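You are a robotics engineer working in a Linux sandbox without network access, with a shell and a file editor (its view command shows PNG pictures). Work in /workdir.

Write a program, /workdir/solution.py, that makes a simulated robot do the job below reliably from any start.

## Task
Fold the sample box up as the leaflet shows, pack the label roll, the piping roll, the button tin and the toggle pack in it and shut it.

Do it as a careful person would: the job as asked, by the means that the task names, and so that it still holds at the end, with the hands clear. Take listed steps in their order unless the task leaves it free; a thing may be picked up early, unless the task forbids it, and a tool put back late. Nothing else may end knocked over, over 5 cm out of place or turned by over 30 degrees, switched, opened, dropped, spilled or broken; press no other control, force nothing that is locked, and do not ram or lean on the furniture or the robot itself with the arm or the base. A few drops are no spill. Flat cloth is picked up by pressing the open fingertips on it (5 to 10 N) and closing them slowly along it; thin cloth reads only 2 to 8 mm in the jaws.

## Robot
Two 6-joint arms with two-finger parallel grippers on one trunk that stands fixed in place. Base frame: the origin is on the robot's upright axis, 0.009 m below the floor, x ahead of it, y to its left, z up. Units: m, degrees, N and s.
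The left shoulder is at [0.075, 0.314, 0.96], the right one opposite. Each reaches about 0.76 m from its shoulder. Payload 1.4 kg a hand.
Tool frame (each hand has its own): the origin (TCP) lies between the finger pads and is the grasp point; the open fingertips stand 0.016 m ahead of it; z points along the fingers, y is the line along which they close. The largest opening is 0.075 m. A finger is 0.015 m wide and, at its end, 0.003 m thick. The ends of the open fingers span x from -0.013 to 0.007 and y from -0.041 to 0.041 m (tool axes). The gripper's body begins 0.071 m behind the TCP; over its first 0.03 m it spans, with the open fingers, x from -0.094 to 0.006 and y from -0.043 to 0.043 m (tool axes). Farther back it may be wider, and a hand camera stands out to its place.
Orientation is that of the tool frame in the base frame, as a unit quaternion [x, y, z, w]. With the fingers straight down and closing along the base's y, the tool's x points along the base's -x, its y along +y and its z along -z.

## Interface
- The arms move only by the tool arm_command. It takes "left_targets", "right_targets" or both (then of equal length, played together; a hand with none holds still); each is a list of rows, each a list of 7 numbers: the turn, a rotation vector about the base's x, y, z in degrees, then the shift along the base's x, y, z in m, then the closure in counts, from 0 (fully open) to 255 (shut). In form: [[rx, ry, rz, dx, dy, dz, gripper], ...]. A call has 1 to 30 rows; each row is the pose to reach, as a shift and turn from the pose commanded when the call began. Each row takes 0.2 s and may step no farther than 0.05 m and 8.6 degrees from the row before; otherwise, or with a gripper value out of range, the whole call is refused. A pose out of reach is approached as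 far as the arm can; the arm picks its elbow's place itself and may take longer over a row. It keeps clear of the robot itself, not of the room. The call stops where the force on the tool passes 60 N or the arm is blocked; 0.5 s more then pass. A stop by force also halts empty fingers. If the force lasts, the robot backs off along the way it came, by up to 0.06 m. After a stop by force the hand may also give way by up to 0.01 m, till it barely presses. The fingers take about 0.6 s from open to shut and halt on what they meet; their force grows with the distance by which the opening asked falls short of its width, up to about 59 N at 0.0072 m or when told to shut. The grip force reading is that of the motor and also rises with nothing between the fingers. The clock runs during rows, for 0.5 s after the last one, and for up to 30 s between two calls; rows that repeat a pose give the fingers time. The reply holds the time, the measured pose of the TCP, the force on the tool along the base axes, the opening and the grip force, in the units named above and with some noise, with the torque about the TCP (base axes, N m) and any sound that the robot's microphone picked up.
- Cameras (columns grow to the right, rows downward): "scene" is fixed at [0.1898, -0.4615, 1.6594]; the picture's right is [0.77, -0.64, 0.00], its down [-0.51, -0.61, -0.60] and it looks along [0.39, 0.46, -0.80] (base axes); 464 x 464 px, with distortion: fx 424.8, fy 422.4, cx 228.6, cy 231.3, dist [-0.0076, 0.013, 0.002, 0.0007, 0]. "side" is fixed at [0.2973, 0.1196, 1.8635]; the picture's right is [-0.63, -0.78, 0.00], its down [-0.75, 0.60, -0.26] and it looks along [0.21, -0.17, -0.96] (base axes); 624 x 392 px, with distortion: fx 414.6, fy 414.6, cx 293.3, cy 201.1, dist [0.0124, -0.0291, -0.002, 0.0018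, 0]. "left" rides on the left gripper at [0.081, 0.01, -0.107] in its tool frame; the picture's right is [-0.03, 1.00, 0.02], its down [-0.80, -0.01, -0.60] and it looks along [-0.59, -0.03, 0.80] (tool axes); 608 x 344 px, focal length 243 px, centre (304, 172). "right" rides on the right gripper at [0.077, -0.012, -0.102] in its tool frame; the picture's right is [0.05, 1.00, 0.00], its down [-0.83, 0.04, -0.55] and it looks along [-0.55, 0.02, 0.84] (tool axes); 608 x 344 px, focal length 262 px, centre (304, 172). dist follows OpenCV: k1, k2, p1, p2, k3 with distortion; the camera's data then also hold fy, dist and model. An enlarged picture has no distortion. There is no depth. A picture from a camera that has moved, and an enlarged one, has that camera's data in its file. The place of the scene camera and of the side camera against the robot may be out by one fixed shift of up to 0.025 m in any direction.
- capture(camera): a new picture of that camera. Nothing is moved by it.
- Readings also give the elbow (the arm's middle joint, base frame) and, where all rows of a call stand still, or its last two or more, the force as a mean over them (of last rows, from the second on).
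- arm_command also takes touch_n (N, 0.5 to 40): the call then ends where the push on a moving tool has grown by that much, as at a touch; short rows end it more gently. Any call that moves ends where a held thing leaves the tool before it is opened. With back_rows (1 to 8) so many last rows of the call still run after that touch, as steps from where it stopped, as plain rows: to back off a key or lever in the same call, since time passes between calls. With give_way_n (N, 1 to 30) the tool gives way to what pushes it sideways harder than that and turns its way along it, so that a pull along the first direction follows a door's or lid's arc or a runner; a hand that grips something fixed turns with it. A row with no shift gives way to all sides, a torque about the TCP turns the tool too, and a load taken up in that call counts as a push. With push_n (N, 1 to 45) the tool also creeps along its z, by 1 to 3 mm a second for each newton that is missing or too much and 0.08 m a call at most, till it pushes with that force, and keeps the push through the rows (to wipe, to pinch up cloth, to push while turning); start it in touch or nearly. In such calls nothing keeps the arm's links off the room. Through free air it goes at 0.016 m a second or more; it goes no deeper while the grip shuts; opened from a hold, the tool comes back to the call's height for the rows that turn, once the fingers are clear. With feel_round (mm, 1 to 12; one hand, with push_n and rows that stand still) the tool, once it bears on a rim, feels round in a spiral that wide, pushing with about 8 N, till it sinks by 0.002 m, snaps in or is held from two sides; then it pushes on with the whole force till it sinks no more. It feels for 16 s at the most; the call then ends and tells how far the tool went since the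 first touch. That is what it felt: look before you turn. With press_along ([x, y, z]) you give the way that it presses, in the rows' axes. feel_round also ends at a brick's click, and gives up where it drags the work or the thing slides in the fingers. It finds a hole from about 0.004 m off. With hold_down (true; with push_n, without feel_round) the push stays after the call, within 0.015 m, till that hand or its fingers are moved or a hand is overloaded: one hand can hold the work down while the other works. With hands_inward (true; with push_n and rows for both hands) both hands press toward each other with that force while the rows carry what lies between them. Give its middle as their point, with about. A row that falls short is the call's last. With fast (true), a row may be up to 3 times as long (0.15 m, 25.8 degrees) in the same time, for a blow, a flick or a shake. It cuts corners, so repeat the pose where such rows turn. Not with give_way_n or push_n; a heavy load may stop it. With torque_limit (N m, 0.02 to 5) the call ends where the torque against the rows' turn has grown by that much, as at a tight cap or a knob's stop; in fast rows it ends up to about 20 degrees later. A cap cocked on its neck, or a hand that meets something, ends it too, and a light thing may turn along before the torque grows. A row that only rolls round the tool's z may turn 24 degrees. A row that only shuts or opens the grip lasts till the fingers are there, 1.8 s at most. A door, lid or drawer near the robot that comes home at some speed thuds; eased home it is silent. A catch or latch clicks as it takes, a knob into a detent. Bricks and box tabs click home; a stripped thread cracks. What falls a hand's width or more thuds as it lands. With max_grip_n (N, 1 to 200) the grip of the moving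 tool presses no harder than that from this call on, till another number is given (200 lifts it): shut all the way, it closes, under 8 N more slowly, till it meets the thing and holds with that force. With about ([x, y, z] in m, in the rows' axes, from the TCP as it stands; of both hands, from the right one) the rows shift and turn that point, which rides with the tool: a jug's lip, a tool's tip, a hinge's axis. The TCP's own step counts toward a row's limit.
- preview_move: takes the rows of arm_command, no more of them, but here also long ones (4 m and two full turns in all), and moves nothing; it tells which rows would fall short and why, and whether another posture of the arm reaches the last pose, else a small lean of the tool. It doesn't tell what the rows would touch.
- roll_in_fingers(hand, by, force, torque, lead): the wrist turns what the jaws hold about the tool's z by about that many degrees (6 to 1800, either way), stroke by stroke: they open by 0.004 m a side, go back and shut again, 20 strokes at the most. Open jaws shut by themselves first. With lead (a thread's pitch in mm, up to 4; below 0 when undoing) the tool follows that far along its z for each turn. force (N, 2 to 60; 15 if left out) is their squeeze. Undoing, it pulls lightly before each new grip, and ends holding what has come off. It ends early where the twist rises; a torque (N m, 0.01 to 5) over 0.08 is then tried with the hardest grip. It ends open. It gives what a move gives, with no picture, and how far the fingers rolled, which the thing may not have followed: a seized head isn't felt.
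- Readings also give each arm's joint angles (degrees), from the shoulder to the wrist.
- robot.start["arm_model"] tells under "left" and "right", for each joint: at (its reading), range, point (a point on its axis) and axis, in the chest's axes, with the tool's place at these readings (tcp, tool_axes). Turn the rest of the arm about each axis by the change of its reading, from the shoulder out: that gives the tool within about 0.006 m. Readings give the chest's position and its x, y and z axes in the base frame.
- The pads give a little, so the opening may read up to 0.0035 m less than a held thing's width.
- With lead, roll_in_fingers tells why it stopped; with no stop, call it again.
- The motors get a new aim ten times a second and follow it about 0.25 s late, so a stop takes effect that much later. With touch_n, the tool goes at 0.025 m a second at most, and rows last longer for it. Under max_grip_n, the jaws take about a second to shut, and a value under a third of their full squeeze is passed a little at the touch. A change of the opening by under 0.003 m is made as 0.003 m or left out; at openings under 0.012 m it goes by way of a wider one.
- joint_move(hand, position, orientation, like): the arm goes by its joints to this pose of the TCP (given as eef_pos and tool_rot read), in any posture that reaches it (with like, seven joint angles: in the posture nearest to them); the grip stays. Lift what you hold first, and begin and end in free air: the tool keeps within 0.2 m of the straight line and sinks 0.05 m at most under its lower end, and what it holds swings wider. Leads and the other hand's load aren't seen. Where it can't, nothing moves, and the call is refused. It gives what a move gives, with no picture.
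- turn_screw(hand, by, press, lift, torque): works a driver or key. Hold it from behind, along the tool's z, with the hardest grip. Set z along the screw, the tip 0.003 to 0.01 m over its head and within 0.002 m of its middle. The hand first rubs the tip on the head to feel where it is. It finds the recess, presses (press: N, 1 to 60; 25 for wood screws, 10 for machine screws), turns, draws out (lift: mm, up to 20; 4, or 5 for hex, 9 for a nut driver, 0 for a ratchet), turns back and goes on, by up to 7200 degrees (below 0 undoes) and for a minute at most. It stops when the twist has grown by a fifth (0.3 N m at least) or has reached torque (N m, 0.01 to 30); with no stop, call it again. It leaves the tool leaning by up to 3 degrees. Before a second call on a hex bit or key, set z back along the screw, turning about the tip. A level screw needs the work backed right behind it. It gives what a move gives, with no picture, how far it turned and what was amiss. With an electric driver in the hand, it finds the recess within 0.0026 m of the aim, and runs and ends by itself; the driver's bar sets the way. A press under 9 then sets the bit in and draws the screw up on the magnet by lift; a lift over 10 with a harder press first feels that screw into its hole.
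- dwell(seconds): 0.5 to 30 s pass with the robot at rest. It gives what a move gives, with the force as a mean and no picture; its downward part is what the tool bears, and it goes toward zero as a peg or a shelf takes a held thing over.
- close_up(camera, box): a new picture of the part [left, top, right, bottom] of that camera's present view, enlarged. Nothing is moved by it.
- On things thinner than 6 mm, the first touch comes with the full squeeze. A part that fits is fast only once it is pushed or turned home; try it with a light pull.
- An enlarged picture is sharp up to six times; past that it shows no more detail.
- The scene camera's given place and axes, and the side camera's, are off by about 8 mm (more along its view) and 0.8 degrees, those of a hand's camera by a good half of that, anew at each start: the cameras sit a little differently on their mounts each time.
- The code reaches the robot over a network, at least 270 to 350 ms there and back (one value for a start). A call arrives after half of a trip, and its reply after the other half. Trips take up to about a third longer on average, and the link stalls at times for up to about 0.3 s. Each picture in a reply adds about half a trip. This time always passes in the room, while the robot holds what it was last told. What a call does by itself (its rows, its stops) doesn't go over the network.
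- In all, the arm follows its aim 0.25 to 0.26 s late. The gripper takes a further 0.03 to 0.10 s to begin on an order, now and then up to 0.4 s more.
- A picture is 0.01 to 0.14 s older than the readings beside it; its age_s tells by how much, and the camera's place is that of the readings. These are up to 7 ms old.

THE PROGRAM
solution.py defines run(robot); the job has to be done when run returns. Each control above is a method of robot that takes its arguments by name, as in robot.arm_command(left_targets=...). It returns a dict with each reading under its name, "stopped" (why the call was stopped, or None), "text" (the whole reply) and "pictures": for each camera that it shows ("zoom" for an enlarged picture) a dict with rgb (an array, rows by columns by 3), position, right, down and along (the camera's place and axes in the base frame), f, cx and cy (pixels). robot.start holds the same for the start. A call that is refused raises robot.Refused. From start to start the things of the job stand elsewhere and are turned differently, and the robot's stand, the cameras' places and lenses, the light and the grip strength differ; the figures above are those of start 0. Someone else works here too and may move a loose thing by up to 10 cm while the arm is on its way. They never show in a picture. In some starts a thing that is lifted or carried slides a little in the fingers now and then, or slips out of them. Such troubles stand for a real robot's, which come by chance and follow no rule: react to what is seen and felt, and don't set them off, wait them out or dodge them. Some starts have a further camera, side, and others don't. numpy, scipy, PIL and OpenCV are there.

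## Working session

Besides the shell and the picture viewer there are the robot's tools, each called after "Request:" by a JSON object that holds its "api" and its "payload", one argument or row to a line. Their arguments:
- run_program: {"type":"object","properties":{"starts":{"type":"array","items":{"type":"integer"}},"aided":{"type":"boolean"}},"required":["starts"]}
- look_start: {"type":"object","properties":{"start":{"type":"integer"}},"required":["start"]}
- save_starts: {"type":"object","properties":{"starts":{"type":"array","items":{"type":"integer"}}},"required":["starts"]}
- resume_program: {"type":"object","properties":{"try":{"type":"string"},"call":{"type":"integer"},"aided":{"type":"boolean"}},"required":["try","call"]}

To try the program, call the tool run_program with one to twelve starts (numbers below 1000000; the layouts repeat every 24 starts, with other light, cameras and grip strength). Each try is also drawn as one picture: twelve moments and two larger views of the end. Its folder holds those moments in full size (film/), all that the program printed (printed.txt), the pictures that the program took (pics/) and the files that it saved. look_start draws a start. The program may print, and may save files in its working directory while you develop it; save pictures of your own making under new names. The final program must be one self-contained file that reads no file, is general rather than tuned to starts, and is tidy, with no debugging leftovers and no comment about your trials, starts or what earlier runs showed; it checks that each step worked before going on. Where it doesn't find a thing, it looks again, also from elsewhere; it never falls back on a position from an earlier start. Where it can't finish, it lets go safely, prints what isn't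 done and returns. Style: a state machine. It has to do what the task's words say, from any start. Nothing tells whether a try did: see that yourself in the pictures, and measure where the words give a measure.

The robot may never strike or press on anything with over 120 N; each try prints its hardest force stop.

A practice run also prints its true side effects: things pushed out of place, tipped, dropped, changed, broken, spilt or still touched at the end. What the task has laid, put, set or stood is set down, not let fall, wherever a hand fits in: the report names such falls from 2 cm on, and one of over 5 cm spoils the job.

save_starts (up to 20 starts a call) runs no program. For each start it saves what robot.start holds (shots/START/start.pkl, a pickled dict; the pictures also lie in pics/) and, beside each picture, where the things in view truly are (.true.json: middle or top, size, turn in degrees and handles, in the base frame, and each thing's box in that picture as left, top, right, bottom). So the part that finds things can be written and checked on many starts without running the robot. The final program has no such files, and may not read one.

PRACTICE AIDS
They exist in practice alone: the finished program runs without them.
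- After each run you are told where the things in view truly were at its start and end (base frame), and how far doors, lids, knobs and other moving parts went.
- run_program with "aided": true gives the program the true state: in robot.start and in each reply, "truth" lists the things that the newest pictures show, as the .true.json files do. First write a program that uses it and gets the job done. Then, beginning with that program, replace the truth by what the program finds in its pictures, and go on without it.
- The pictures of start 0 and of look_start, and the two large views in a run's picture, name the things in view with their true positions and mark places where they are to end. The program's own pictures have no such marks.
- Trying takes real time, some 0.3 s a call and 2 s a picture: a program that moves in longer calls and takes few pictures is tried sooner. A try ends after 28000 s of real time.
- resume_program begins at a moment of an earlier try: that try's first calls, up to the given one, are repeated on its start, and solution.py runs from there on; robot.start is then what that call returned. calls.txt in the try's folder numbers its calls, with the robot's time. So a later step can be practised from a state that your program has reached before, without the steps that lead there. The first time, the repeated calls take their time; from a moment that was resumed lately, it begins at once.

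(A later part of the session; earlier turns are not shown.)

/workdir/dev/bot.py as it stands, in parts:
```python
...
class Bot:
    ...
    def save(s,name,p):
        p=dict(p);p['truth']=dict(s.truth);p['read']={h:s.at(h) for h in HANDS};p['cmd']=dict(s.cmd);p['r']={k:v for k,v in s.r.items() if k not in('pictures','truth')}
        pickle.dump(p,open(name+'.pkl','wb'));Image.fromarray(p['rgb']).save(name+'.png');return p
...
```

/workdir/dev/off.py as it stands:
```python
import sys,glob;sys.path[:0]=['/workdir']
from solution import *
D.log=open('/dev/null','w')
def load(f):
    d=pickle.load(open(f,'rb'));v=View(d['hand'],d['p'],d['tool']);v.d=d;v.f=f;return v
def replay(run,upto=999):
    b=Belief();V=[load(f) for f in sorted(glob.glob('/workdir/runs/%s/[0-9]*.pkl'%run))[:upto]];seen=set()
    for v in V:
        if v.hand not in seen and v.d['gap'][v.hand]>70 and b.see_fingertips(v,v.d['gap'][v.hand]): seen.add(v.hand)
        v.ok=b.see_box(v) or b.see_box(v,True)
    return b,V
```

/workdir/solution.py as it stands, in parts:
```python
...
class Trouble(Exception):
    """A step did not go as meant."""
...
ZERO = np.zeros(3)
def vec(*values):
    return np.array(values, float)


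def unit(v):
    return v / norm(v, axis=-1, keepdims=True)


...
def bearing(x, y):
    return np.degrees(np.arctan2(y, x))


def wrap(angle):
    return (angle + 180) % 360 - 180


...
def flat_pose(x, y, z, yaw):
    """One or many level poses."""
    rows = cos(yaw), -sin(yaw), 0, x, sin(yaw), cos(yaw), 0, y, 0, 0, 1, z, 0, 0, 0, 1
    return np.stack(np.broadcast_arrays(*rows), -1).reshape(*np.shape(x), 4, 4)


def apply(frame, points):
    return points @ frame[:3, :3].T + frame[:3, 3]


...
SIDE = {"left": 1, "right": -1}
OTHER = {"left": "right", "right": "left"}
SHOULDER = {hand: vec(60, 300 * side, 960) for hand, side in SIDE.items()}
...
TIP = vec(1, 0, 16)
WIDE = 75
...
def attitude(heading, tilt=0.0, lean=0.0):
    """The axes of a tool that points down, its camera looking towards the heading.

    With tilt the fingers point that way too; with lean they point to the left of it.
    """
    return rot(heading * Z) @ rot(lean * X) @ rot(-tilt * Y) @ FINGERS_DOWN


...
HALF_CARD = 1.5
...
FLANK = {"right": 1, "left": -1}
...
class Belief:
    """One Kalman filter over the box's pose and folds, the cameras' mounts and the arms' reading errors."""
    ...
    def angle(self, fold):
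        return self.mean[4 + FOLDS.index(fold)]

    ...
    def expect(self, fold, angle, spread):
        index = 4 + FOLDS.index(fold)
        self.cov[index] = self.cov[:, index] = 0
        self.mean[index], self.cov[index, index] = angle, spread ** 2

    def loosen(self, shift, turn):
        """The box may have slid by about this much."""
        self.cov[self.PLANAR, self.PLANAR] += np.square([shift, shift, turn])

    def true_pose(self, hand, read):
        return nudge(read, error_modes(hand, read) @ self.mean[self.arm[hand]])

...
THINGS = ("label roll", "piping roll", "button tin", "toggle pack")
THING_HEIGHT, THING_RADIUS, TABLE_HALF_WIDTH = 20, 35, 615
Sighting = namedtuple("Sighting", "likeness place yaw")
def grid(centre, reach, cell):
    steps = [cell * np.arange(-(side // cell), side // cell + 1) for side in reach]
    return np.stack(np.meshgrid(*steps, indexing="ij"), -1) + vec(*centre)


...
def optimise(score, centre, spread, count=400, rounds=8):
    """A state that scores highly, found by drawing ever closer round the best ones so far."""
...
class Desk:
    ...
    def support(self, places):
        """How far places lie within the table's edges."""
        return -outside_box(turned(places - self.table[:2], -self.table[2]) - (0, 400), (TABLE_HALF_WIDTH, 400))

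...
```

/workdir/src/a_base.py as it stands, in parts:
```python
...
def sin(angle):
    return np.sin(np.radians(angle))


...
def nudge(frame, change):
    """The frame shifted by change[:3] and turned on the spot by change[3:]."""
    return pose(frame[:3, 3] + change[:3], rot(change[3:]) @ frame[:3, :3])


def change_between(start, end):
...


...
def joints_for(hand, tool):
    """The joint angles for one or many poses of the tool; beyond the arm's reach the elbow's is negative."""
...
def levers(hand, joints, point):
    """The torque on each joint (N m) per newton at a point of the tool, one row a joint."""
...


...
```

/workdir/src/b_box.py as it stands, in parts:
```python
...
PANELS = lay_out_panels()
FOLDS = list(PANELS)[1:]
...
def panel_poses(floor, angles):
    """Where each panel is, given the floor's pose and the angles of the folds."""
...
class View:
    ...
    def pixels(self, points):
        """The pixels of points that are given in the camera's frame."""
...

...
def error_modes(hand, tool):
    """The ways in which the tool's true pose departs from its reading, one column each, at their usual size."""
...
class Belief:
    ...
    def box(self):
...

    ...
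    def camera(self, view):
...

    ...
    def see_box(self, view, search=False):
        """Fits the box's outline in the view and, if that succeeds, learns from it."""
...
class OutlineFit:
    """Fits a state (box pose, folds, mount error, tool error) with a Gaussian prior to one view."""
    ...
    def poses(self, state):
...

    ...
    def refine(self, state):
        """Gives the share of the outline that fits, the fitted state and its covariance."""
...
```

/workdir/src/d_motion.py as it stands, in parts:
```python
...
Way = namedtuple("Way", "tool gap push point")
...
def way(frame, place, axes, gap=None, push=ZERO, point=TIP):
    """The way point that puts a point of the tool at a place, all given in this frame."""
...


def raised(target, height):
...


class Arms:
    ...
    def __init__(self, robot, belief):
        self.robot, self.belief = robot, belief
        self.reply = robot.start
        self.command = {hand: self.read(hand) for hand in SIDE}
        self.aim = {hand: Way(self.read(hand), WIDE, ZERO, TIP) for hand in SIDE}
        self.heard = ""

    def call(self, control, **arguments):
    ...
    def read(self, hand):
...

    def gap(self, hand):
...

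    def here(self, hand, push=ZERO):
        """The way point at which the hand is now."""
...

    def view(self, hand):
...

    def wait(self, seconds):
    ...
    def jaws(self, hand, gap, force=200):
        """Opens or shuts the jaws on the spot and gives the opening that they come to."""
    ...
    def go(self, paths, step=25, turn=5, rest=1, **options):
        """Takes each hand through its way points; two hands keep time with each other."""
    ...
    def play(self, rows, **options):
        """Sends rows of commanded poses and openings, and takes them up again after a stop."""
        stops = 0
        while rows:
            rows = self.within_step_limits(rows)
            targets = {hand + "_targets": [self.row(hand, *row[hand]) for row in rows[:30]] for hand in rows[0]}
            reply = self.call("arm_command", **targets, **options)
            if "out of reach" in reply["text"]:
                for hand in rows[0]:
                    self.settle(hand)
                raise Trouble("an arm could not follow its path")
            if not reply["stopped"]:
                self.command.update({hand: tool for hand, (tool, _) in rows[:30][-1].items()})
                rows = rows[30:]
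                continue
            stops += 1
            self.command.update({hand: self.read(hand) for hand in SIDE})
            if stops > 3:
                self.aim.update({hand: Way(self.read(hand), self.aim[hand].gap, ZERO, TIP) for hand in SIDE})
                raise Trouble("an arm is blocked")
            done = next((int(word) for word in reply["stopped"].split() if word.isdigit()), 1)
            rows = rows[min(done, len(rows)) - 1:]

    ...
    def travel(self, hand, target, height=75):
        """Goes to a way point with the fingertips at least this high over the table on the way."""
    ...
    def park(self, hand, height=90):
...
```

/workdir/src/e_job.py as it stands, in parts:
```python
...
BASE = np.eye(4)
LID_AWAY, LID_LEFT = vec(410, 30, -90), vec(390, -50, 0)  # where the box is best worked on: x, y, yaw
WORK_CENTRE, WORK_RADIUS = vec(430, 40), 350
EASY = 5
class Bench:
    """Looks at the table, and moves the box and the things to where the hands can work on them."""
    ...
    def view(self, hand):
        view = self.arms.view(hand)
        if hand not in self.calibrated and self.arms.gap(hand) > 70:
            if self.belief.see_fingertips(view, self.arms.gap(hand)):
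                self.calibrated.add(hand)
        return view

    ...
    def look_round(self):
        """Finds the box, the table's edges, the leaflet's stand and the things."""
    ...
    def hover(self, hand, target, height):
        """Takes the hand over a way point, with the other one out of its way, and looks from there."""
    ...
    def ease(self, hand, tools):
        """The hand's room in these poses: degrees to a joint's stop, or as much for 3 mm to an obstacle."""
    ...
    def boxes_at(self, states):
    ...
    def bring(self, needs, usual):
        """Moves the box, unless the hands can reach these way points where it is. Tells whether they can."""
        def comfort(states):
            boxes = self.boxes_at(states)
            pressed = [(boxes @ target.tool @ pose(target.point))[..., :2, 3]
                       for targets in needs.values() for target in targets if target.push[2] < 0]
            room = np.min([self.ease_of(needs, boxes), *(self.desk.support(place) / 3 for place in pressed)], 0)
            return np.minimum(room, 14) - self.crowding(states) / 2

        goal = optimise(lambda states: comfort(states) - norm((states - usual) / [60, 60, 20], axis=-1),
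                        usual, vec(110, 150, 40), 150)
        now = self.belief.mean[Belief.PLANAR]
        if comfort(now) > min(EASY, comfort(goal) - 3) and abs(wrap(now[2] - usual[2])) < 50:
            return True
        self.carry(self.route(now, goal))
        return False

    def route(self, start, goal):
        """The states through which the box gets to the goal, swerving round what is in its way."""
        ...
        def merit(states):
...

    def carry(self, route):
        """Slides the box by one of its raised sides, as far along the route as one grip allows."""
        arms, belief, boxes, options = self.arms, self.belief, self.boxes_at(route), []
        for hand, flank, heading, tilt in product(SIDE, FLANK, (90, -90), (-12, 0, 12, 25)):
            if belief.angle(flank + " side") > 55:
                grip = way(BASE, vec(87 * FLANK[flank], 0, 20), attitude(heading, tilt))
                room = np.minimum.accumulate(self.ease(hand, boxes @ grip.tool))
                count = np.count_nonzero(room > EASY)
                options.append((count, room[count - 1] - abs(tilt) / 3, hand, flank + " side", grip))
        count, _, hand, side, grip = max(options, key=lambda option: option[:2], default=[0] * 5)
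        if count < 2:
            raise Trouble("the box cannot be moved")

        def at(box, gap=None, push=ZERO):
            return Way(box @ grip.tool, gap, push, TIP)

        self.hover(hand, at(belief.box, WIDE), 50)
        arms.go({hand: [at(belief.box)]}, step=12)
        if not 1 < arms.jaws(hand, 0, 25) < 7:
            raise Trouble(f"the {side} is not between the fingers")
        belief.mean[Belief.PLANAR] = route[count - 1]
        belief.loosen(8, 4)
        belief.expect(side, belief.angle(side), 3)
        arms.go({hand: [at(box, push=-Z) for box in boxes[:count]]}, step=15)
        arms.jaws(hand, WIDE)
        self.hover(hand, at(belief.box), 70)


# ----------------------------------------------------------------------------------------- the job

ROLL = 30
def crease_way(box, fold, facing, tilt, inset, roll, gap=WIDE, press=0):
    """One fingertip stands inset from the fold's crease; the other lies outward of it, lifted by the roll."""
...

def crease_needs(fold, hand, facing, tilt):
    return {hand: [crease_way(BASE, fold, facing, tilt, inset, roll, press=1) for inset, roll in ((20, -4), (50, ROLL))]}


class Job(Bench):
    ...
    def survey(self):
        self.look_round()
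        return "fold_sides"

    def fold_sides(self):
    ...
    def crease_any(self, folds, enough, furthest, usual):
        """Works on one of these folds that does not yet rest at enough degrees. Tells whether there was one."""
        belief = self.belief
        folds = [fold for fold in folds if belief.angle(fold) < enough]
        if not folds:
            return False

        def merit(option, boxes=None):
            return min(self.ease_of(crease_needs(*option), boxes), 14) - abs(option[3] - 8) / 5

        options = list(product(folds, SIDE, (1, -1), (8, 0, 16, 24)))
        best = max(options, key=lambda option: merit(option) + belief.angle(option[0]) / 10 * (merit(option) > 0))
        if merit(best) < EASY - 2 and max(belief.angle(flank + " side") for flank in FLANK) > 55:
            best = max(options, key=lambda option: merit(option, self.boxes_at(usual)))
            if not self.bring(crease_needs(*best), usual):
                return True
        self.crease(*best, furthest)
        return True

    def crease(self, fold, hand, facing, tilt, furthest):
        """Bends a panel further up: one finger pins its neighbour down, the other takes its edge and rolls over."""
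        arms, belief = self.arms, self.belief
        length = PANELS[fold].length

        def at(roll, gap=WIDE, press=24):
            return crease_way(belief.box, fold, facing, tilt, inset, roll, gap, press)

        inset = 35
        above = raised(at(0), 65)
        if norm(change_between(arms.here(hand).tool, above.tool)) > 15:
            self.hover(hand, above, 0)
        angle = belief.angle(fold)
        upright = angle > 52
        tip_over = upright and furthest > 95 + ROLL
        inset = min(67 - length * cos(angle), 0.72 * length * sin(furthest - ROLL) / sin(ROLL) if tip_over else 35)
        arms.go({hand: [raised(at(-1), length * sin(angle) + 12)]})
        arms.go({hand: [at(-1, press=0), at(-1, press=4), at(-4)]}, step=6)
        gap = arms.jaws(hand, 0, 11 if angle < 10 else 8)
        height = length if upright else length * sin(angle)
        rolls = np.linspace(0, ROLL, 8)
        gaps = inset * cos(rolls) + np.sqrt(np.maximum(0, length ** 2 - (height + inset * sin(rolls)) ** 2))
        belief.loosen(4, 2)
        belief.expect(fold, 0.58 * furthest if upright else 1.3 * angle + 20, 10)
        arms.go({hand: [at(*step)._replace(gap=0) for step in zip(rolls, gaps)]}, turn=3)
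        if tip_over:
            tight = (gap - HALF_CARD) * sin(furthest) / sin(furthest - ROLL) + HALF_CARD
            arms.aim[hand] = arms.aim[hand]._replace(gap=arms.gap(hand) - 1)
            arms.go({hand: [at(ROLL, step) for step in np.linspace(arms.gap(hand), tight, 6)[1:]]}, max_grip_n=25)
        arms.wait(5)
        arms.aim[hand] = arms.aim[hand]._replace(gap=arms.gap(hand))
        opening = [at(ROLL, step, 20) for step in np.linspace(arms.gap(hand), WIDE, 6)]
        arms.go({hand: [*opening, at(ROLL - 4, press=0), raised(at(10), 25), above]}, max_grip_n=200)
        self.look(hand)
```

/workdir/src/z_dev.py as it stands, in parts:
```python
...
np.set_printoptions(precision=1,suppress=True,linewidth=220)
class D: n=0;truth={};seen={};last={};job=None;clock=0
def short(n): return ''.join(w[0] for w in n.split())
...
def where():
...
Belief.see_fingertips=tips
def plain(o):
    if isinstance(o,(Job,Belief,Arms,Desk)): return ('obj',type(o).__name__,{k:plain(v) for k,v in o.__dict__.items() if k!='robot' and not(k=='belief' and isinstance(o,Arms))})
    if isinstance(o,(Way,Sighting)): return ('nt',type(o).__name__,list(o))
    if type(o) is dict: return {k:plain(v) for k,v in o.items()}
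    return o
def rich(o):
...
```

```bash
cd /workdir && python3 - <<'E'
s=open('src/d_motion.py').read()
s=s.replace('''        self.heard = ""
''','''        self.heard, self.stopped_at = "", {}
''').replace('''            self.command.update({hand: self.read(hand) for hand in SIDE})
''','''            self.stopped_at = {hand: self.read(hand) for hand in SIDE}
            self.command.update(self.stopped_at)
''')
open('src/d_motion.py','w').write(s)
s=open('src/e_job.py').read()
i=s.index('    def carry(');j=s.index('# ----------------------------------------------------------------------------------------- the job')
s=s[:i]+'''    def raised_sides(self):
        return [flank for flank in FLANK if self.belief.angle(flank + " side") > 55]

    def carry(self, route):
        """Slides the box as far along the route as one grip allows: by a raised side, else by pressing on it."""
        arms, belief, boxes, sides = self.arms, self.belief, self.boxes_at(route), self.raised_sides()
        places = [vec(87 * FLANK[flank], 0, 20) for flank in sides] or [vec(0, y, HALF_CARD) for y in (40, 90)]
        options = []
        for hand, place, heading, tilt in product(SIDE, places, range(-90, 270, 180 if sides else 45), (-12, 0, 12, 25)):
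            grip = way(BASE, place, attitude(heading, tilt))
            room = np.minimum.accumulate(self.ease(hand, boxes @ grip.tool))
            count = np.count_nonzero(room > EASY)
            options.append((count, room[count - 1] - abs(tilt) / 3, hand, grip))
        count, _, hand, grip = max(options, key=lambda option: option[:2])
        if count < 2:
            raise Trouble("the box cannot be moved")

        def at(box, gap=None, push=ZERO):
            return Way(box @ grip.tool, gap, push, TIP)

        self.hover(hand, at(belief.box, WIDE), 55)
        if sides:
            push = -Z
            arms.go({hand: [at(belief.box)]}, step=12)
            if not 1 < arms.jaws(hand, 0, 25) < 7:
                raise Trouble("the box's side is not between the fingers")
        else:
            push = 4 * unit(boxes[-1, :3, 3] - boxes[0, :3, 3]) - 8 * Z
            arms.go({hand: [at(belief.box), at(belief.box, push=-8 * Z)]}, step=12)
        belief.mean[Belief.PLANAR] = route[count - 1]
        belief.loosen(8, 4)
        for flank in sides:
            belief.expect(flank + " side", belief.angle(flank + " side"), 2)
        arms.go({hand: [at(box, push=push) for box in boxes[1:count]]}, step=15)
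        arms.jaws(hand, WIDE)
        self.hover(hand, at(belief.box), 70)

    def grasp_for(self, hand, thing):
        """The way point at which the hand best takes the thing, its tilt and its merit."""
        _, place, yaw = self.things[thing]
        others = vec(*[other.place for name, other in self.things.items() if name != thing])
        straight, options = bearing(*place - SHOULDER[hand][:2]), []
        headings = yaw + vec(0, 180) if thing == "toggle pack" else straight + np.arange(-90, 91, 30)
        for heading, tilt in product(headings, range(-24, 41, 8)):
            grasp = way(BASE, vec(*place, self.belief.table + 5), attitude(heading, tilt), WIDE)
            fingers = apply(grasp.tool, vec([-10, -42, 10], [-10, 42, 10]))[:, None, :2]
            room = min(self.ease(hand, grasp.tool), 14, norm(fingers - others, axis=-1).min() - THING_RADIUS)
            options.append((grasp, tilt, room - abs(tilt - 4) / 3 - abs(wrap(heading - straight)) / 40))
        return max(options, key=lambda option: option[2])

    def find(self, hand, thing):
        """Looks for the thing from ever higher over where it was, till the hand is right above it."""
        for height in (50, 50, 170, 50, 50):
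            known = self.things[thing].place
            self.arms.travel(hand, raised(self.grasp_for(hand, thing)[0], height), 55)
            seen = sight(self.belief, [self.view(hand)], thing, grid(known, (130, 130), 3))
            if seen.likeness > 0.5:
                self.things[thing] = seen
                if norm(seen.place - known) < 20 and height == 50:
                    return
        raise Trouble(f"the {thing} is not to be seen")

    def pick(self, hand, thing):
        """Takes the thing between the fingers and gives the hand's tilt."""
        self.arms.park(OTHER[hand])
        self.find(hand, thing)
        grasp, tilt, _ = self.grasp_for(hand, thing)
        self.arms.go({hand: [raised(grasp, 28), grasp]}, step=10)
        if self.arms.jaws(hand, 0, 6 if "roll" in thing else 10) < 8:
            raise Trouble(f"the {thing} is not between the fingers")
        return tilt

    def put(self, hand, thing, target, height):
        """Carries the thing this high to a way point and sets it down there."""
        arms = self.arms
        arms.stopped_at = {hand: arms.read(hand)}
        arms.travel(hand, raised(target, height), height)
        if arms.gap(hand) < 8:
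            place = apply(self.belief.true_pose(hand, arms.stopped_at[hand]), TIP)[:2]
            self.things[thing] = self.things[thing]._replace(place=place)
            raise Trouble(f"the {thing} slipped out of the fingers")
        arms.go({hand: [target, target._replace(push=-2 * Z)]}, step=8)
        arms.jaws(hand, 62 if "roll" in thing else arms.gap(hand) + 11)
        self.things[thing] = Sighting(1, apply(target.tool, TIP)[:2], bearing(*target.tool[:2, 0]))
        arms.go({hand: [arms.here(hand), raised(arms.here(hand), height + 15)]}, step=15)

    def parking_merit(self, hand, thing, places, tilts):
        """How well places suit the thing: out of the box's way, on the table, apart from the rest and in reach."""
        headings = bearing(*(places - SHOULDER[hand][:2]).T)
        frames = flat_pose(*places.T, self.belief.table + 5, headings)
        room = np.min([self.ease(hand, frames @ way(BASE, ZERO, attitude(0, tilt)).tool) for tilt in tilts], 0)
        apart = np.min([norm(places - other.place, axis=-1) for name, other in self.things.items() if name != thing], 0)
        return np.minimum(0, [2 * (room - 12), self.desk.support(places) - 50, (apart - 100) / 2, 520 - places[..., 0],
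                              (SIDE[hand] * (places[..., 1] - WORK_CENTRE[1]) - WORK_WIDTH / 2) / 3]).sum(0)

    def put_aside(self, hand, thing):
        """Moves the thing out of the box's way, if it has to be. Tells whether it had to."""
        start, tilt = self.things[thing].place, self.grasp_for(hand, thing)[1]

        def best_place():
            return optimise(lambda places: self.parking_merit(hand, thing, places, (4, tilt))
                            - norm(places - start, axis=-1) / 50, vec(380, 400 * SIDE[hand]), vec(170, 150), 100)

        now, then = self.parking_merit(hand, thing, vec(start, best_place()), (np.clip(tilt, -8, 16),))
        if now > then - 12:
            return False
        tilt = self.pick(hand, thing)
        place = best_place()
        self.put(hand, thing, way(BASE, vec(*place, self.belief.table + 5),
                                  attitude(bearing(*place - SHOULDER[hand][:2]), tilt)), 35)
        return True


'''+s[j:]
s=s.replace("WORK_CENTRE, WORK_RADIUS = vec(430, 40), 350","WORK_CENTRE, WORK_WIDTH = vec(430, 30), 660")
s=s.replace('''        self.look_round()
        return "fold_sides"
''','''        """find the box and the things"""
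        self.look_round()
        return "clear_table"

    def clear_table(self):
        """make room for the box"""
        ordered = sorted(THINGS, key=lambda thing: self.things[thing].place[1])
        for hand, index in (("right", 0), ("right", 1), ("left", 3), ("left", 2)):
            if self.put_aside(hand, ordered[index]):
                return "clear_table"
        return "fold_sides"
''')
s=s.replace('''        if merit(best) < EASY - 2 and max(belief.angle(flank + " side") for flank in FLANK) > 55:
''','''        if merit(best) < EASY:
            usual = usual if self.raised_sides() else vec(*usual[:2], belief.mean[3])
''').replace("usual, vec(110, 150, 40), 150)","usual, vec(110, 150, 40 if self.raised_sides() else 0), 150)")
open('src/e_job.py','w').write(s)
s=open('src/z_dev.py').read()
s=s.replace("def plain(o)","""_sight=sight
def sight(b,views,thing,*a):
    r=_sight(b,views,thing,*a);t=D.truth.get(thing);print(D.n,'SIGHT',thing,'%.2f'%r.likeness,r.place,'' if not t else r.place-1000*vec(*t['centre'][:2]),file=D.log);return r
def plain(o)""")
open('src/z_dev.py','w').write(s)
E
./build "ticks=10"
cat > dev/dry.py <<'E'
# offline dry run of the job from a dumped state with an ideal robot and no vision: python3 dev/dry.py run/stateN [state] [ticks]
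import sys;sys.path[:0]=['/workdir/dev']
from off import *
import solution as S
class Fake:
    Refused=KeyError
    def __init__(s,a): s.a=a;s.T={h:a.read(h) for h in SIDE};s.g={h:75 for h in SIDE};s.rows=0
    def r(s):
        d=dict(text='heard: click, click',stopped=None,clock=s.rows*.2)
        for h in SIDE: d.update({h+'_eef_pos':s.T[h][:3,3]/1000,h+'_tool_rot':Rotation.from_matrix(s.T[h][:3,:3]).as_quat(),h+'_finger_gap':s.g[h]/1000})
        return d
    def arm_command(s,**k):
        w=S.where()
        for h in SIDE:
            if h+'_targets' in k: s.T[h]=s.a.aim[h].tool;s.g[h]=max(s.a.aim[h].gap,45 if w[:3] in('pic','put','cre') else 10 if w[:4]=='roll' else 3);n=len(k[h+'_targets'])
        s.rows+=n+3;return s.r()
    def dwell(s,seconds): s.rows+=5*seconds;return s.r()
def dry(f,state=None,ticks=80):
    j,st,*_=pickle.load(open('/workdir/runs/'+f,'rb'));j=rich(j);j.arms.belief=j.belief;j.arms.robot=Fake(j.arms);st=state or st;out=[]
    def look(s,h): s.belief.cov*=.01
    Bench.look=look;Bench.find=lambda s,h,t:s.arms.travel(h,raised(s.grasp_for(h,t)[0],50))
    for i in range(ticks):
        p=j.belief.mean[[0,1,3]].copy()
        try: n=getattr(j,st)()
        except Trouble as e:
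            import traceback;out.append('TROUBLE %s %s'%(e,[f'{t.name}:{t.lineno}' for t in traceback.extract_tb(e.__traceback__)[1:-2]]));break
        q=j.belief.mean[[0,1,3]]
        if norm(p-q)>1: out.append('%s%s'%(st[-9:],np.round([*q[:2],wrap(q[2])]).astype(int)))
        st=n
        if st is None: break
    print(f,*out,st,'t%.0f'%D.clock);return j
if __name__=='__main__':
    D.log=open('/tmp/dry.log','w');dry(sys.argv[1],*sys.argv[2:3])
E
```

```text
(no output)
```

Request:
{"api": "run_program", "payload": {
  "starts": [4],
  "aided": true
}}

```text
start 4: the program ran to its end; ended at 302 s after 90 calls; force stops 0; side effects: none; picture: runs/054_start4/film.png
truly, at the start (base frame, m): sample box middle [0.449, 0.05, 0.732], turned -105.0 degrees; label roll middle [0.387, -0.375, 0.741]; sample box inside top [0.451, 0.049, 0.734], turned -105.0 degrees; piping roll middle [0.368, -0.205, 0.741]; button tin middle [0.266, 0.217, 0.741], turned 17.0 degrees; toggle pack middle [0.411, 0.26, 0.741], turned 160.0 degrees; sample box right side middle [0.421, -0.057, 0.732], turned to 0.0 degrees (shut 90.0, open 0.0); sample box right front ear middle [0.326, -0.031, 0.732], turned to -0.0 degrees (shut 90.0, open 0.0); sample box inner wall middle [0.305, 0.088, 0.732], turned to 0.0 degrees (shut 90.0, open 0.0); sample box left front ear middle [0.383, 0.181, 0.732], turned to -0.0 degrees (shut 90.0, open 0.0); sample box wall top middle [0.331, 0.081, 0.732], turned to -0.0 degrees (shut 90.0, open 0.0); sample box front wall middle [0.357, 0.074, 0.732], turned to -0.0 degrees (shut 90.0, open 0.0); sample box right back ear middle [0.512, -0.081, 0.732], turned to 0.0 degrees (shut 90.0, open 0.0); sample box left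 side middle [0.477, 0.156, 0.732], turned to 0.0 degrees (shut 90.0, open 0.0); sample box right lid wing middle [0.605, -0.095, 0.732], turned to 0.0 degrees (shut 90.0, open 0.0); sample box back wall middle [0.541, 0.025, 0.732], turned to -0.0 degrees (shut 90.0, open 0.0)
truly, at the end (base frame, m): sample box middle [0.455, 0.068, 0.733], turned -107.0 degrees; label roll middle [0.387, -0.375, 0.741]; sample box inside top [0.457, 0.068, 0.734], turned -107.0 degrees; piping roll middle [0.451, -0.298, 0.741]; button tin middle [0.285, 0.362, 0.741], turned 115.0 degrees; toggle pack middle [0.408, 0.364, 0.741], turned -169.0 degrees; sample box right side middle [0.423, -0.037, 0.733], turned to 0.0 degrees (shut 90.0, open 0.0); sample box right back ear middle [0.513, -0.065, 0.733], turned to 0.0 degrees (shut 90.0, open 0.0); sample box right front ear middle [0.33, -0.008, 0.733], turned to 0.0 degrees (shut 90.0, open 0.0); sample box back wall middle [0.546, 0.04, 0.733], turned to -0.0 degrees (shut 90.0, open 0.0); sample box front wall middle [0.364, 0.097, 0.733], turned to 0.0 degrees (shut 90.0, open 0.0); sample box wall top middle [0.339, 0.105, 0.733], turned to -0.0 degrees (shut 90.0, open 0.0); sample box inner wall middle [0.314, 0.112, 0.733], turned to -0.0 degrees (shut 90.0, open 0.0); sample box right lid wing middle [0.606, -0.083, 0.733], turned to 0.0 degrees (shut 90.0, open 0.0); sample box left side middle [0.488, 0.174, 0.733], turned to 0.0 degrees (shut 90.0, open 0.0); sample box lid middle [0.632, 0.013, 0.733], turned to -0.0 degrees (shut 90.0, open 0.0)
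truly, parts that move: sample box right side turns from 90 (shut) to 0 (open) degrees: 0 at the start, 0 to 0.2 on the way, 0 at the end; sample box right front ear turns from 90 (shut) to 0 (open) degrees: -0 at the start, -0 to -0 on the way, 0 at the end; sample box inner wall turns from 90 (shut) to 0 (open) degrees: 0 at the start, 0 to 0 on the way, -0 at the end; sample box left front ear turns from 90 (shut) to 0 (open) degrees: -0 at the start, -0 to -0 on the way, -0 at the end; sample box wall top turns from 90 (shut) to 0 (open) degrees: -0 at the start, -0 to -0 on the way, -0 at the end; sample box front wall turns from 90 (shut) to 0 (open) degrees: -0 at the start, -0 to -0 on the way, 0 at the end; sample box right back ear turns from 90 (shut) to 0 (open) degrees: 0 at the start, 0 to 0 on the way, 0 at the end; sample box left side turns from 90 (shut) to 0 (open) degrees: 0 at the start, 0 to 0 on the way, 0 at the end
```

```bash
cd /workdir; wc -l $(./last)/log.txt; grep -v 'view_from\|look_round\|hover' $(./last)/log.txt | cut -c1-150 | head -150
```

```text
107 /workdir/runs/054_start4/log.txt
== survey 0 t0
4 TIPS True [ 7.  -3.9 -5.   0.2  0.  -0.1]
4 SEE l search q1.00 moved [ 121 -301    9] err [-10  -2   0  -1]
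6 SEE l  q0.99 moved [ 3 -4  0] err [-7  0 -3  0]
8 SEE l  q0.99 moved [ 2 -2 -2] err [-4  0 -6  0]
10 SEE l  q0.98 moved [ 0  1 -1] err [-6  0 -5  0]
12 SEE l  q1.00 moved [0 0 0] err [-7  1 -4  0]
14 SEE l  q1.00 moved [0 1 0] err [-8  0 -4  0]
16 TIPS True [-1.2 -2.7  3.6  0.2  0.  -0.3]
16 SEE r  q1.00 moved [10  2 -6] err [-8  3 -1  0]
18 SEE r  q0.99 moved [-3 -3  0] err [-10   1   0   0]
20 SEE r  q0.99 moved [1 0 0] err [-10   0  -1   0]
22 SEE r  q0.99 moved [-1 -1  0] err [-11  -2  -1   0]
24 SEE r  q0.97 moved [-1 -1 -1] err [-11  -3   0   0]
26 SEE r  q0.99 moved [-1  1  0] err [-12  -3   0   0]
26 SIGHT label roll 0.66 [ 371. -374.] [-16.   1.]
26 SIGHT piping roll 0.88 [ 356. -208.] [-12.  -3.]
26 SIGHT button tin 0.86 [255. 215.] [-11.  -2.]
26 SIGHT toggle pack 0.79 [401. 256.] [-10.  -4.]
== clear_table 26 t72
27 find:4 r[267 -12  53] g75 | 
28 SIGHT piping roll 0.84 [ 354. -207.] [-14.  -2.]
29 pick:5 r[268 -14   3] g75 | 
30 pick:6 r[268 -15   2] g19 | 
31 put:4 r[338  94  38] g19 | 
32 put:9 r[335  91   1] g19 F[ 0  0 -2] | 
33 put:10 r[335  89  -2] g62 F[ 0  0 -2] | 
34 put:12 r[336  89  47] g62 | 
== clear_table 34 t106
35 pick:2 | 
36 find:4 l[-191  -93   52] g75 | 
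37 SIGHT toggle pack 0.75 [402. 257.] [-9. -3.]
38 pick:5 l[-194  -90    4] g75 | 
39 pick:6 l[-194  -91    3] g41 | 
40 put:4 l[-296 -115   43] g41 | 
41 put:9 l[-292 -119    3] g41 F[ 0  0 -2] | 
42 put:10 l[-293 -120    4] g52 F[ 0  0 -2] | 
43 put:12 l[-293 -119   53] g52 | 
== clear_table 43 t130
44 find:4 l[-114 -221   54] g75 | 
45 SIGHT button tin 0.79 [257. 214.] [-9. -3.]
46 pick:5 l[-114 -220    5] g75 | 
47 pick:6 l[-114 -220    4] g52 | 
48 put:4 l[-263 -235   39] g52 | 
49 put:9 l[-259 -237    3] g52 F[ 0  0 -2] | 
50 put:10 l[-259 -237    2] g63 F[ 0  0 -2] | 
51 put:12 l[-260 -236   53] g63 | 
== clear_table 51 t152
== fold_sides 51 t152
53 SEE l  q0.98 moved [ 0 -1  0] err [-12  -3   1   0]
54 crease:16 l[65 -2 11] g75 | 
55 crease:17 l[69 -2  4] g74 F[  0   0 -24] | 
56 crease:18 l[73 -3  2] g52 F[  0   0 -24] | 
57 crease:24 l[ 56  -1 -10] g0 F[  0   0 -24] | 
58 crease:29 | 
59 crease:32 l[53  1 66] g75 | 
60 SEE l  q0.99 moved [-1  0  0] err [-12  -5   0  -1]
== fold_sides 60 t184
61 crease:16 l[68 -1 12] g75 | 
62 crease:17 l[70 -4  3] g75 F[  0   0 -24] | 
63 crease:18 l[73 -4  3] g49 F[  0   0 -24] | 
64 crease:24 l[ 57  -5 -10] g0 F[  0   0 -24] | 
65 crease:29 | 
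66 crease:32 l[53  0 66] g74 | box[ 454   65  733 -107    0]
67 SEE l  q0.95 moved [14  1  0] err [-12  -7  -1   0] rs+27
== fold_sides 67 t212
69 SEE l  q0.73 moved [2 0 0] err [-11  -5   0   0] rs+22
70 crease:16 l[63 -3 29] g74 | 
71 crease:17 l[67 -4  3] g74 F[  0   0 -24] | 
72 crease:18 l[71 -4  3] g55 F[  0   0 -24] | 
73 crease:24 l[53 -4 -8] g0 F[  0   0 -24] | 
74 crease:29 | 
75 crease:32 l[56 -1 67] g75 | 
76 SEE l  q0.94 moved [1 0 0] err [-12  -7   0   0] rs+34
== fold_sides 76 t244
77 crease:16 l[58 -3 37] g75 | 
78 crease:17 l[61 -3  3] g74 F[  0   0 -24] | 
79 crease:18 l[66 -4  2] g61 F[  0   0 -24] | 
80 crease:24 l[51 -2 -7] g0 F[  0   0 -24] | 
81 crease:29 | box[ 455   67  732 -107    0]
82 crease:32 l[52  0 67] g75 | 
83 SEE l  q0.94 moved [0 0 0] err [-12  -7  -1   0] rs+38
== fold_sides 83 t273
84 crease:16 l[57 -2 41] g75 | 
85 crease:17 l[60 -3  3] g75 F[  0   0 -24] | 
86 crease:18 l[66 -3  3] g61 F[  0   0 -24] | 
87 crease:24 l[56 -2 -3] g10 F[  0   0 -24] | 
88 crease:29 | 
89 crease:32 l[52  2 66] g74 | 
90 SEE l  q0.94 moved [0 0 0] err [-12  -8  -1   0] rs+38
== end fold_sides 90
```

```bash
cd /workdir && cat > dev/ov.py <<'E'
# python3 dev/ov.py run n n n ... -> v/a.png with the fitted outline (refits from the saved prior); n may be run:n
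import sys;sys.path[:0]=['/workdir/dev']
from off import *
D.log=sys.stdout
def prior(v):
    b=Belief();b.mean=v.d['mean'].copy();b.cov=v.d['cov'].copy();D.truth=D.seen=v.d['truth'];return b
def draw(b,v):
    im=np.clip(v.rgb,0,255).astype('u1').copy()
    for f,p in zip(panel_poses(inv(b.camera(v))@b.box,b.mean[4:]),PANELS.values()):
        cv2.polylines(im,[np.round(8*v.pixels(apply(f,p.outline))).astype('i4')],True,(255,0,255),1,cv2.LINE_AA,3)
    for s in(1,-1):
        cv2.circle(im,tuple(np.round(v.pixels(apply(inv(nudge(v.mount,b.mean[b.mount[v.hand]])),vec(6,s*(v.d['gap'][v.hand]/2+1.3),16)))).astype(int).tolist()),2,(0,255,0),1)
    return im
if __name__=='__main__':
    ims=[]
    for n in sys.argv[2:]:
        r,n=n.split(':') if ':' in n else (sys.argv[1],n)
        v=load(glob.glob('/workdir/runs/%s*/%03d.pkl'%(r,int(n)))[0] if len(r)==3 else '/workdir/runs/%s/%03d.pkl'%(r,int(n)));b=prior(v);D.n=n;b.see_box(v) or b.see_box(v,True);ims.append(draw(b,v))
    ims+=[0*ims[0]]*(len(ims)%2 if len(ims)>1 else 0)
    Image.fromarray(np.vstack([np.hstack(ims[i:i+2]) for i in range(0,len(ims),2)])).save('/workdir/v/a.png')
E
python3 dev/ov.py 054 53 83; ls runs/054_start4/film; sed -n '54,58p' runs/054_start4/calls.txt | cut -c1-300
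```

```text
53 SEE l  q0.98 moved [ 0 -1  0] err [-12  -3   1   0]
83 SEE l  q0.94 moved [0 0 0] err [-12  -7  -1   0] rs+38
00_0s.png
01_22s.png
02_40s.png
03_54s.png
04_72s.png
05_102s.png
06_123s.png
07_157s.png
08_191s.png
09_212s.png
10_262s.png
11_302s.png
54 159.0 s arm_command
55 162.5 s arm_command
56 168.3 s arm_command
57 173.0 s arm_command
58 178.8 s dwell
```

View /workdir/v/a.png

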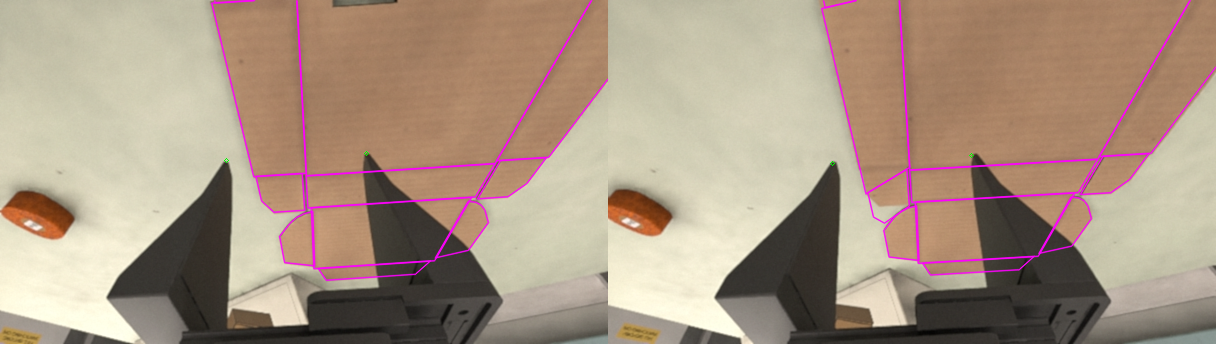

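```bash
cd /workdir && python3 - <<'E'
import sys;sys.path[:0]=['/workdir/dev']
from off import *
np.set_printoptions(precision=2)
R=[];S=[]
for st in range(12):
    b,V=pickle.load(open('/tmp/s%d.pkl'%st,'rb'))
    for h in SIDE: i=b.arm[h][12:18];R.append(b.mean[i]*vec(0,.1,.2,1,2,0));S.append(np.sqrt(np.diag(b.cov))[i]*vec(0,.1,.2,1,2,0))
print(np.mean(R,0),np.std(R,0),np.mean(S,0))
E
python3 - <<'E'
s=open('/workdir/src/e_job.py').read()
s=s.replace('''        arms.go({hand: [at(-1, press=0), at(-1, press=4), at(-4)]}, step=6)
''','''        arms.view(hand)
        arms.go({hand: [at(-3, press=press)._replace(point=TIP) for press in (0, 4, 20)]}, step=6)
        arms.view(hand)
''').replace('''        arms.wait(5)
''','''        arms.wait(5)
        arms.view(hand)
''')
s=s.replace('''def crease_needs(fold, hand, facing, tilt):
    return {hand: [crease_way(BASE, fold, facing, tilt, inset, roll, press=1) for inset, roll in ((20, -4), (50, ROLL))]}
''','''def crease_vantage(box, fold, facing, tilt, angle):
    """From here the panel's edge shows against the table, in a place that tells its angle."""
    return raised(crease_way(box, fold, facing, tilt, np.interp(angle, [25, 80], [-15, 145]), 0), 65)


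def crease_needs(fold, hand, facing, tilt):
    return {hand: [crease_way(BASE, fold, facing, tilt, inset, roll, press=1) for inset, roll in ((20, -3), (50, ROLL))]
            + [crease_vantage(BASE, fold, facing, tilt, angle) for angle in (0, 90)]}
''')
s=s.replace('''        inset = 35
        above = raised(at(0), 65)
        if norm(change_between(arms.here(hand).tool, above.tool)) > 15:
            self.hover(hand, above, 0)
''','''        def vantage():
            return crease_vantage(belief.box, fold, facing, tilt, belief.angle(fold))

        if norm(change_between(arms.here(hand).tool, vantage().tool)) > 40:
            self.hover(hand, vantage(), 0)
''').replace("raised(at(10), 25), above]","raised(at(10), 25), raised(at(0), 60), vantage()]")
s=s.replace("arms.go({hand: [raised(at(-1), length * sin(angle) + 12)]})","arms.go({hand: [raised(at(-3), height) for height in (60, length * sin(angle) + 12)]})")
open('/workdir/src/e_job.py','w').write(s)
E
./build "resume='054_start4/state51',ticks=4"
```

```text
[0.   0.   0.1  0.64 0.74 0.  ] [0.   0.03 0.06 0.17 0.3  0.  ] [0.   0.06 0.16 0.64 0.98 0.  ]
```

Request:
{"api": "resume_program", "payload": {
  "try": "054_start4",
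  "call": 51,
  "aided": true
}}

```text
start 4: the program ran to its end; ended at 275 s after 42 calls; force stops 0; side effects: none; picture: runs/055_start4/film.png
truly, at the start (base frame, m): sample box middle [0.449, 0.05, 0.732], turned -105.0 degrees; label roll middle [0.387, -0.375, 0.741]; sample box inside top [0.451, 0.049, 0.734], turned -105.0 degrees; piping roll middle [0.368, -0.205, 0.741]; button tin middle [0.266, 0.217, 0.741], turned 17.0 degrees; toggle pack middle [0.411, 0.26, 0.741], turned 160.0 degrees; sample box right side middle [0.421, -0.057, 0.732], turned to 0.0 degrees (shut 90.0, open 0.0); sample box right front ear middle [0.326, -0.031, 0.732], turned to -0.0 degrees (shut 90.0, open 0.0); sample box inner wall middle [0.305, 0.088, 0.732], turned to 0.0 degrees (shut 90.0, open 0.0); sample box left front ear middle [0.383, 0.181, 0.732], turned to -0.0 degrees (shut 90.0, open 0.0); sample box wall top middle [0.331, 0.081, 0.732], turned to -0.0 degrees (shut 90.0, open 0.0); sample box front wall middle [0.357, 0.074, 0.732], turned to -0.0 degrees (shut 90.0, open 0.0); sample box right back ear middle [0.512, -0.081, 0.732], turned to 0.0 degrees (shut 90.0, open 0.0); sample box left side middle [0.477, 0.156, 0.732], turned to 0.0 degrees (shut 90.0, open 0.0); sample box right lid wing middle [0.605, -0.095, 0.732], turned to 0.0 degrees (shut 90.0, open 0.0); sample box back wall middle [0.541, 0.025, 0.732], turned to -0.0 degrees (shut 90.0, open 0.0)
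truly, at the end (base frame, m): sample box middle [0.448, 0.04, 0.733], turned -104.0 degrees; label roll middle [0.387, -0.375, 0.741]; sample box inside top [0.449, 0.039, 0.734], turned -104.0 degrees; piping roll middle [0.451, -0.298, 0.741]; button tin middle [0.285, 0.362, 0.741], turned 115.0 degrees; toggle pack middle [0.408, 0.364, 0.741], turned -169.0 degrees; sample box left side middle [0.474, 0.147, 0.733], turned to 0.0 degrees (shut 90.0, open 0.0); sample box left back ear middle [0.566, 0.124, 0.733], turned to 0.1 degrees (shut 90.0, open 0.0); sample box left front ear middle [0.379, 0.17, 0.733], turned to 0.0 degrees (shut 90.0, open 0.0); sample box back wall middle [0.54, 0.017, 0.733], turned to -0.0 degrees (shut 90.0, open 0.0); sample box front wall middle [0.355, 0.062, 0.733], turned to 0.1 degrees (shut 90.0, open 0.0); sample box wall top middle [0.329, 0.069, 0.733], turned to 0.0 degrees (shut 90.0, open 0.0); sample box inner wall middle [0.303, 0.075, 0.733], turned to -0.0 degrees (shut 90.0, open 0.0); sample box left lid wing middle [0.654, 0.092, 0.733], turned to 0.0 degrees (shut 90.0, open 0.0); sample box lid middle [0.628, -0.004, 0.733], turned to 0.0 degrees (shut 90.0, open 0.0); sample box right side middle [0.422, -0.067, 0.733], turned to 0.1 degrees (shut 90.0, open 0.0)
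truly, parts that move: sample box right side turns from 90 (shut) to 0 (open) degrees: 0 at the start, 0 to 0.1 on the way, 0.1 at the end; sample box right front ear turns from 90 (shut) to 0 (open) degrees: -0 at the start, -0 to -0 on the way, -0 at the end; sample box inner wall turns from 90 (shut) to 0 (open) degrees: 0 at the start, 0 to 0 on the way, -0 at the end; sample box left front ear turns from 90 (shut) to 0 (open) degrees: -0 at the start, -0 to -0 on the way, 0 at the end; sample box wall top turns from 90 (shut) to 0 (open) degrees: -0 at the start, -0 to -0 on the way, 0 at the end; sample box front wall turns from 90 (shut) to 0 (open) degrees: -0 at the start, -0 to 0.1 on the way, 0.1 at the end; sample box right back ear turns from 90 (shut) to 0 (open) degrees: 0 at the start, 0 to 0 on the way, 0 at the end; sample box left side turns from 90 (shut) to 0 (open) degrees: 0 at the start, 0 to 0.1 on the way, 0 at the end
```

```bash
cd /workdir; cat > lg <<'E'
#!/bin/sh
# ./lg [run] : the log without empty lines
grep -v 'view_from\|look_round\| hover:\|[0-9] | $' ${1:-$(./last)}/log.txt | sed 's/  */ /g;s/\[ /[/g;s/ | $//' | cut -c1-170
E
chmod +x lg; ./lg
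```

```text
== fold_sides 51 t152
53 SEE l q0.99 moved [-1 -1 1] err [-12 -3 1 -1]
56 crease:19 l[-106 1 1] g75 F[0 0 -20]
58 crease:21 l[-110 2 2] g44 F[0 0 -20]
59 crease:27 l[-60 -2 -12] g0 F[0 0 -24]
62 crease:36 l[-102 1 67] g75 | box[448 45 732 -104 0]
63 SEE l q1.00 moved [-4 0 0] err [-10 -2 0 -1]
== fold_sides 63 t185
66 crease:19 l[-104 1 2] g74 F[0 0 -20]
68 crease:21 l[-109 -1 1] g45 F[0 0 -20]
69 crease:27 l[-60 -6 -12] g0 F[0 0 -24]
73 SEE l q0.94 moved [-1 -1 0] err [-10 -2 -1 -1] ls+7
== fold_sides 73 t215
76 crease:19 l[-105 -1 2] g74 F[0 0 -20]
78 crease:21 l[-108 -2 1] g45 F[0 0 -20]
79 crease:27 l[-61 -2 -11] g0 F[0 0 -24]
82 crease:36 l[-92 2 66] g75 | box[448 41 733 -104 0]
83 SEE l q0.94 moved [-3 0 0] err [-9 -2 -1 -1] ls+14
== fold_sides 83 t244
86 crease:19 l[-105 -2 1] g75 F[0 0 -20]
88 crease:21 l[-105 -1 2] g50 F[0 0 -20]
89 crease:27 l[-56 -1 -11] g0 F[0 0 -24]
93 SEE l q0.94 moved [-3 0 0] err [-10 -3 -1 -1] ls+26
== end fold_sides 93
```

```bash
cd /workdir && python3 - <<'E'
import sys;sys.path[:0]=['/workdir/dev']
from ov import *
ims=[]
for n in(55,57,61,87):
    v=load('/workdir/runs/055_start4/%03d.pkl'%n);b=prior(v);b.expect('left side',0,.1);Belief.JITTER=vec(6,6,6,3,3,3)
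    pick = np.eye(len(b.mean));link = np.vstack([pick[:b.BOX], pick[b.mount[v.hand]],error_modes(v.hand, v.tool) @ pick[b.arm[v.hand]]])
    p,c=link@b.mean,link@b.cov@link.T*1e-3+1e-6*np.eye(len(link));c[-6:,-6:]+=np.diag(b.JITTER**2);F=OutlineFit(v,p,c);q,s,_=F.refine(p)
    T=inv(b.box)@nudge(v.tool,s[-6:]);T0=inv(b.box)@nudge(v.tool,p[-6:]);g=v.d['gap'][v.hand]/2
    print(n,q,change_between(T0,T),apply(T,vec([4,g,16],[4,-g,16])).ravel(),levers('left',joints_for('left',v.tool),TIP)@Z*20)
    im=np.clip(v.rgb,0,255).astype('u1').copy()
    for f,pp in zip(F.poses(s),PANELS.values()): cv2.polylines(im,[np.round(8*v.pixels(apply(f,pp.outline))).astype('i4')],True,(255,0,255),1,cv2.LINE_AA,3)
    ims.append(im)
Image.fromarray(np.vstack([np.hstack(ims[i:i+2]) for i in range(0,len(ims),2)])).save('/workdir/v/a.png')
E
grep -h 'grip\|rolled\|down\|psi' runs/048*/log.txt runs/051*/log.txt runs/052*/log.txt | cut -c1-140 | head -24
```

```text
[64] down gap 74.5 f 0 |  | box [0 0 0] -0 0 | r [71.  -8.1 -2.2] F[  1  -1 -16]
[65] grip gap 66.1 f 11 |  | box [5 0 0] 0 0 | r [72.2 -8.2 -2.6] F[  1  -1 -17]
[66] psi 3 gap 65.7 f 10 | rs=7 | box [5 0 0] 0 0 | r [72.4 -6.7 -0.8] F[ -1   1 -27]
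[67] psi 11 gap 65.0 f 15 | rs=19 | box [5 0 0] 0 0 | r [71.2 -5.3 -0. ] F[  0   1 -24]
[68] psi 19 gap 63.1 f 15 | rs=31 | box [5 0 0] 0 0 | r [69.  -4.6  0.2] F[  0   1 -23]
[69] psi 27 gap 61.2 f 12 | rs=44 | box [5 0 0] 0 0 | r [68.2 -4.1  0.3] F[  1   1 -25]
[70] psi 35 gap 58.5 f 9 | rs=54 | box [5 0 0] 0 0 | r [67.1 -3.6  0.1] F[  1   0 -23]
[65] grip gap 65.0 f 14 |  | box [ 6 -1  0] 0 0 | r [73.9 -9.2 -2.7] F[  0  -1 -20]
[66] rolled gap 60.0 f 9 | rs=44 | box [ 6 -1  0] 0 0 | r [69.8 -5.2 -0.1] F[  0   1 -25]
[65] grip gap 65.0 f 11 |  | box [ 5 -1  0] 0 0 | r [71.5 -3.  -0.7] F[  1   0 -18]
[66] rolled gap 60.4 f 7 | rs=44 | box [ 5 -1  0] 0 0 | r [68.1 -2.  -0.1] F[  0   0 -23]
[79] grip gap 63.5 f 9 |  | box [-5 -1  0] -0 0 | l [-75.2  -5.   -5.1] F[ -2   0 -17]
[80] rolled gap 58.9 f 8 | ls=44 | box [-5 -1  0] -0 0 | l [-71.5  -2.9  -5.4] F[  0   0 -23]Traceback (most recent call last):
  File "<stdin>", line 7, in <module>
  File "/workdir/solution.py", line 1239, in refine
    r=_refine(self,s);D.q=max(D.q,r[0]);return r
                              ^^^
AttributeError: type object 'D' has no attribute 'q'
```

```bash
cd /workdir && sed -i 's/class D: n=0;/class D: q=0;n=0;/' src/z_dev.py && ./build && cat > dev/flex.py <<'E'
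import sys;sys.path[:0]=['/workdir/dev']
from ov import *
ims=[]
for n in sys.argv[2:]:
    v=load(glob.glob('/workdir/runs/%s*/%03d.pkl'%(sys.argv[1],int(n)))[0]);b=prior(v);Belief.JITTER=vec(6,6,6,3,3,3)
    for f in FOLDS:
        if f in v.d['truth']: b.expect(f,v.d['truth'][f]['now'],.1)
    pick = np.eye(len(b.mean));link = np.vstack([pick[:b.BOX], pick[b.mount[v.hand]],error_modes(v.hand, v.tool) @ pick[b.arm[v.hand]]])
    p,c=link@b.mean,link@b.cov@link.T*1e-3+1e-6*np.eye(len(link));c[-6:,-6:]+=np.diag(b.JITTER**2);F=OutlineFit(v,p,c);q,s,_=F.refine(p)
    T=inv(b.box)@nudge(v.tool,s[-6:]);T0=inv(b.box)@nudge(v.tool,p[-6:]);g=v.d['gap'][v.hand]/2
    print(n,'%.2f'%q,change_between(T0,T),apply(T,vec([4,g,16],[4,-g,16])).ravel(),'dq',joints_for(v.hand,b.box@T)-joints_for(v.hand,b.box@T0),'tau',levers(v.hand,joints_for(v.hand,v.tool),TIP)@Z*20)
    im=np.clip(v.rgb,0,255).astype('u1').copy()
    for f,pp in zip(F.poses(s),PANELS.values()): cv2.polylines(im,[np.round(8*v.pixels(apply(f,pp.outline))).astype('i4')],True,(255,0,255),1,cv2.LINE_AA,3)
    ims.append(im)
Image.fromarray(np.vstack([np.hstack(ims[i:i+2]) for i in range(0,len(ims),2)])).save('/workdir/v/a.png')
E
python3 dev/flex.py 055 55 57 61 87
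```

```text
55 0.81 [-1.3 -1.8  0.4  0.3  0.3  0.2] [-142.1   -3.3    6.4  -67.3   -3.4    9.5] dq [-0.  -0.7  1.2 -0.8  0.3  0.2] tau [ 0.  -8.5 -4.3  0.1 -0.2  0.1]
57 0.80 [1.4 0.1 4.8 0.9 0.1 0.1] [-141.7   -1.2   -0.7  -67.1   -1.2    2.4] dq [ 0.2 -1.3  1.2 -0.8  0.2  0.3] tau [ 0.  -8.5 -4.3  0.  -0.2  0. ]
61 0.66 [-4.2 -2.   0.8 -0.6  0.5  1. ] [-92.1  -3.3  -1.  -92.1  -3.3  -1. ] dq [-0.4  0.3 -0.6  1.3  0.3  0.7] tau [ 0.  -8.3 -3.6  0.9  1.6 -0.4]
87 0.80 [-1.4  3.1  5.5  0.9 -0.1 -0.2] [-144.1   -1.5   -0.5  -69.3   -1.4    2.5] dq [-0.2 -0.9  0.2 -0.3 -0.1 -0.4] tau [ 0.  -8.5 -4.2  0.1 -0.2  0. ]
```

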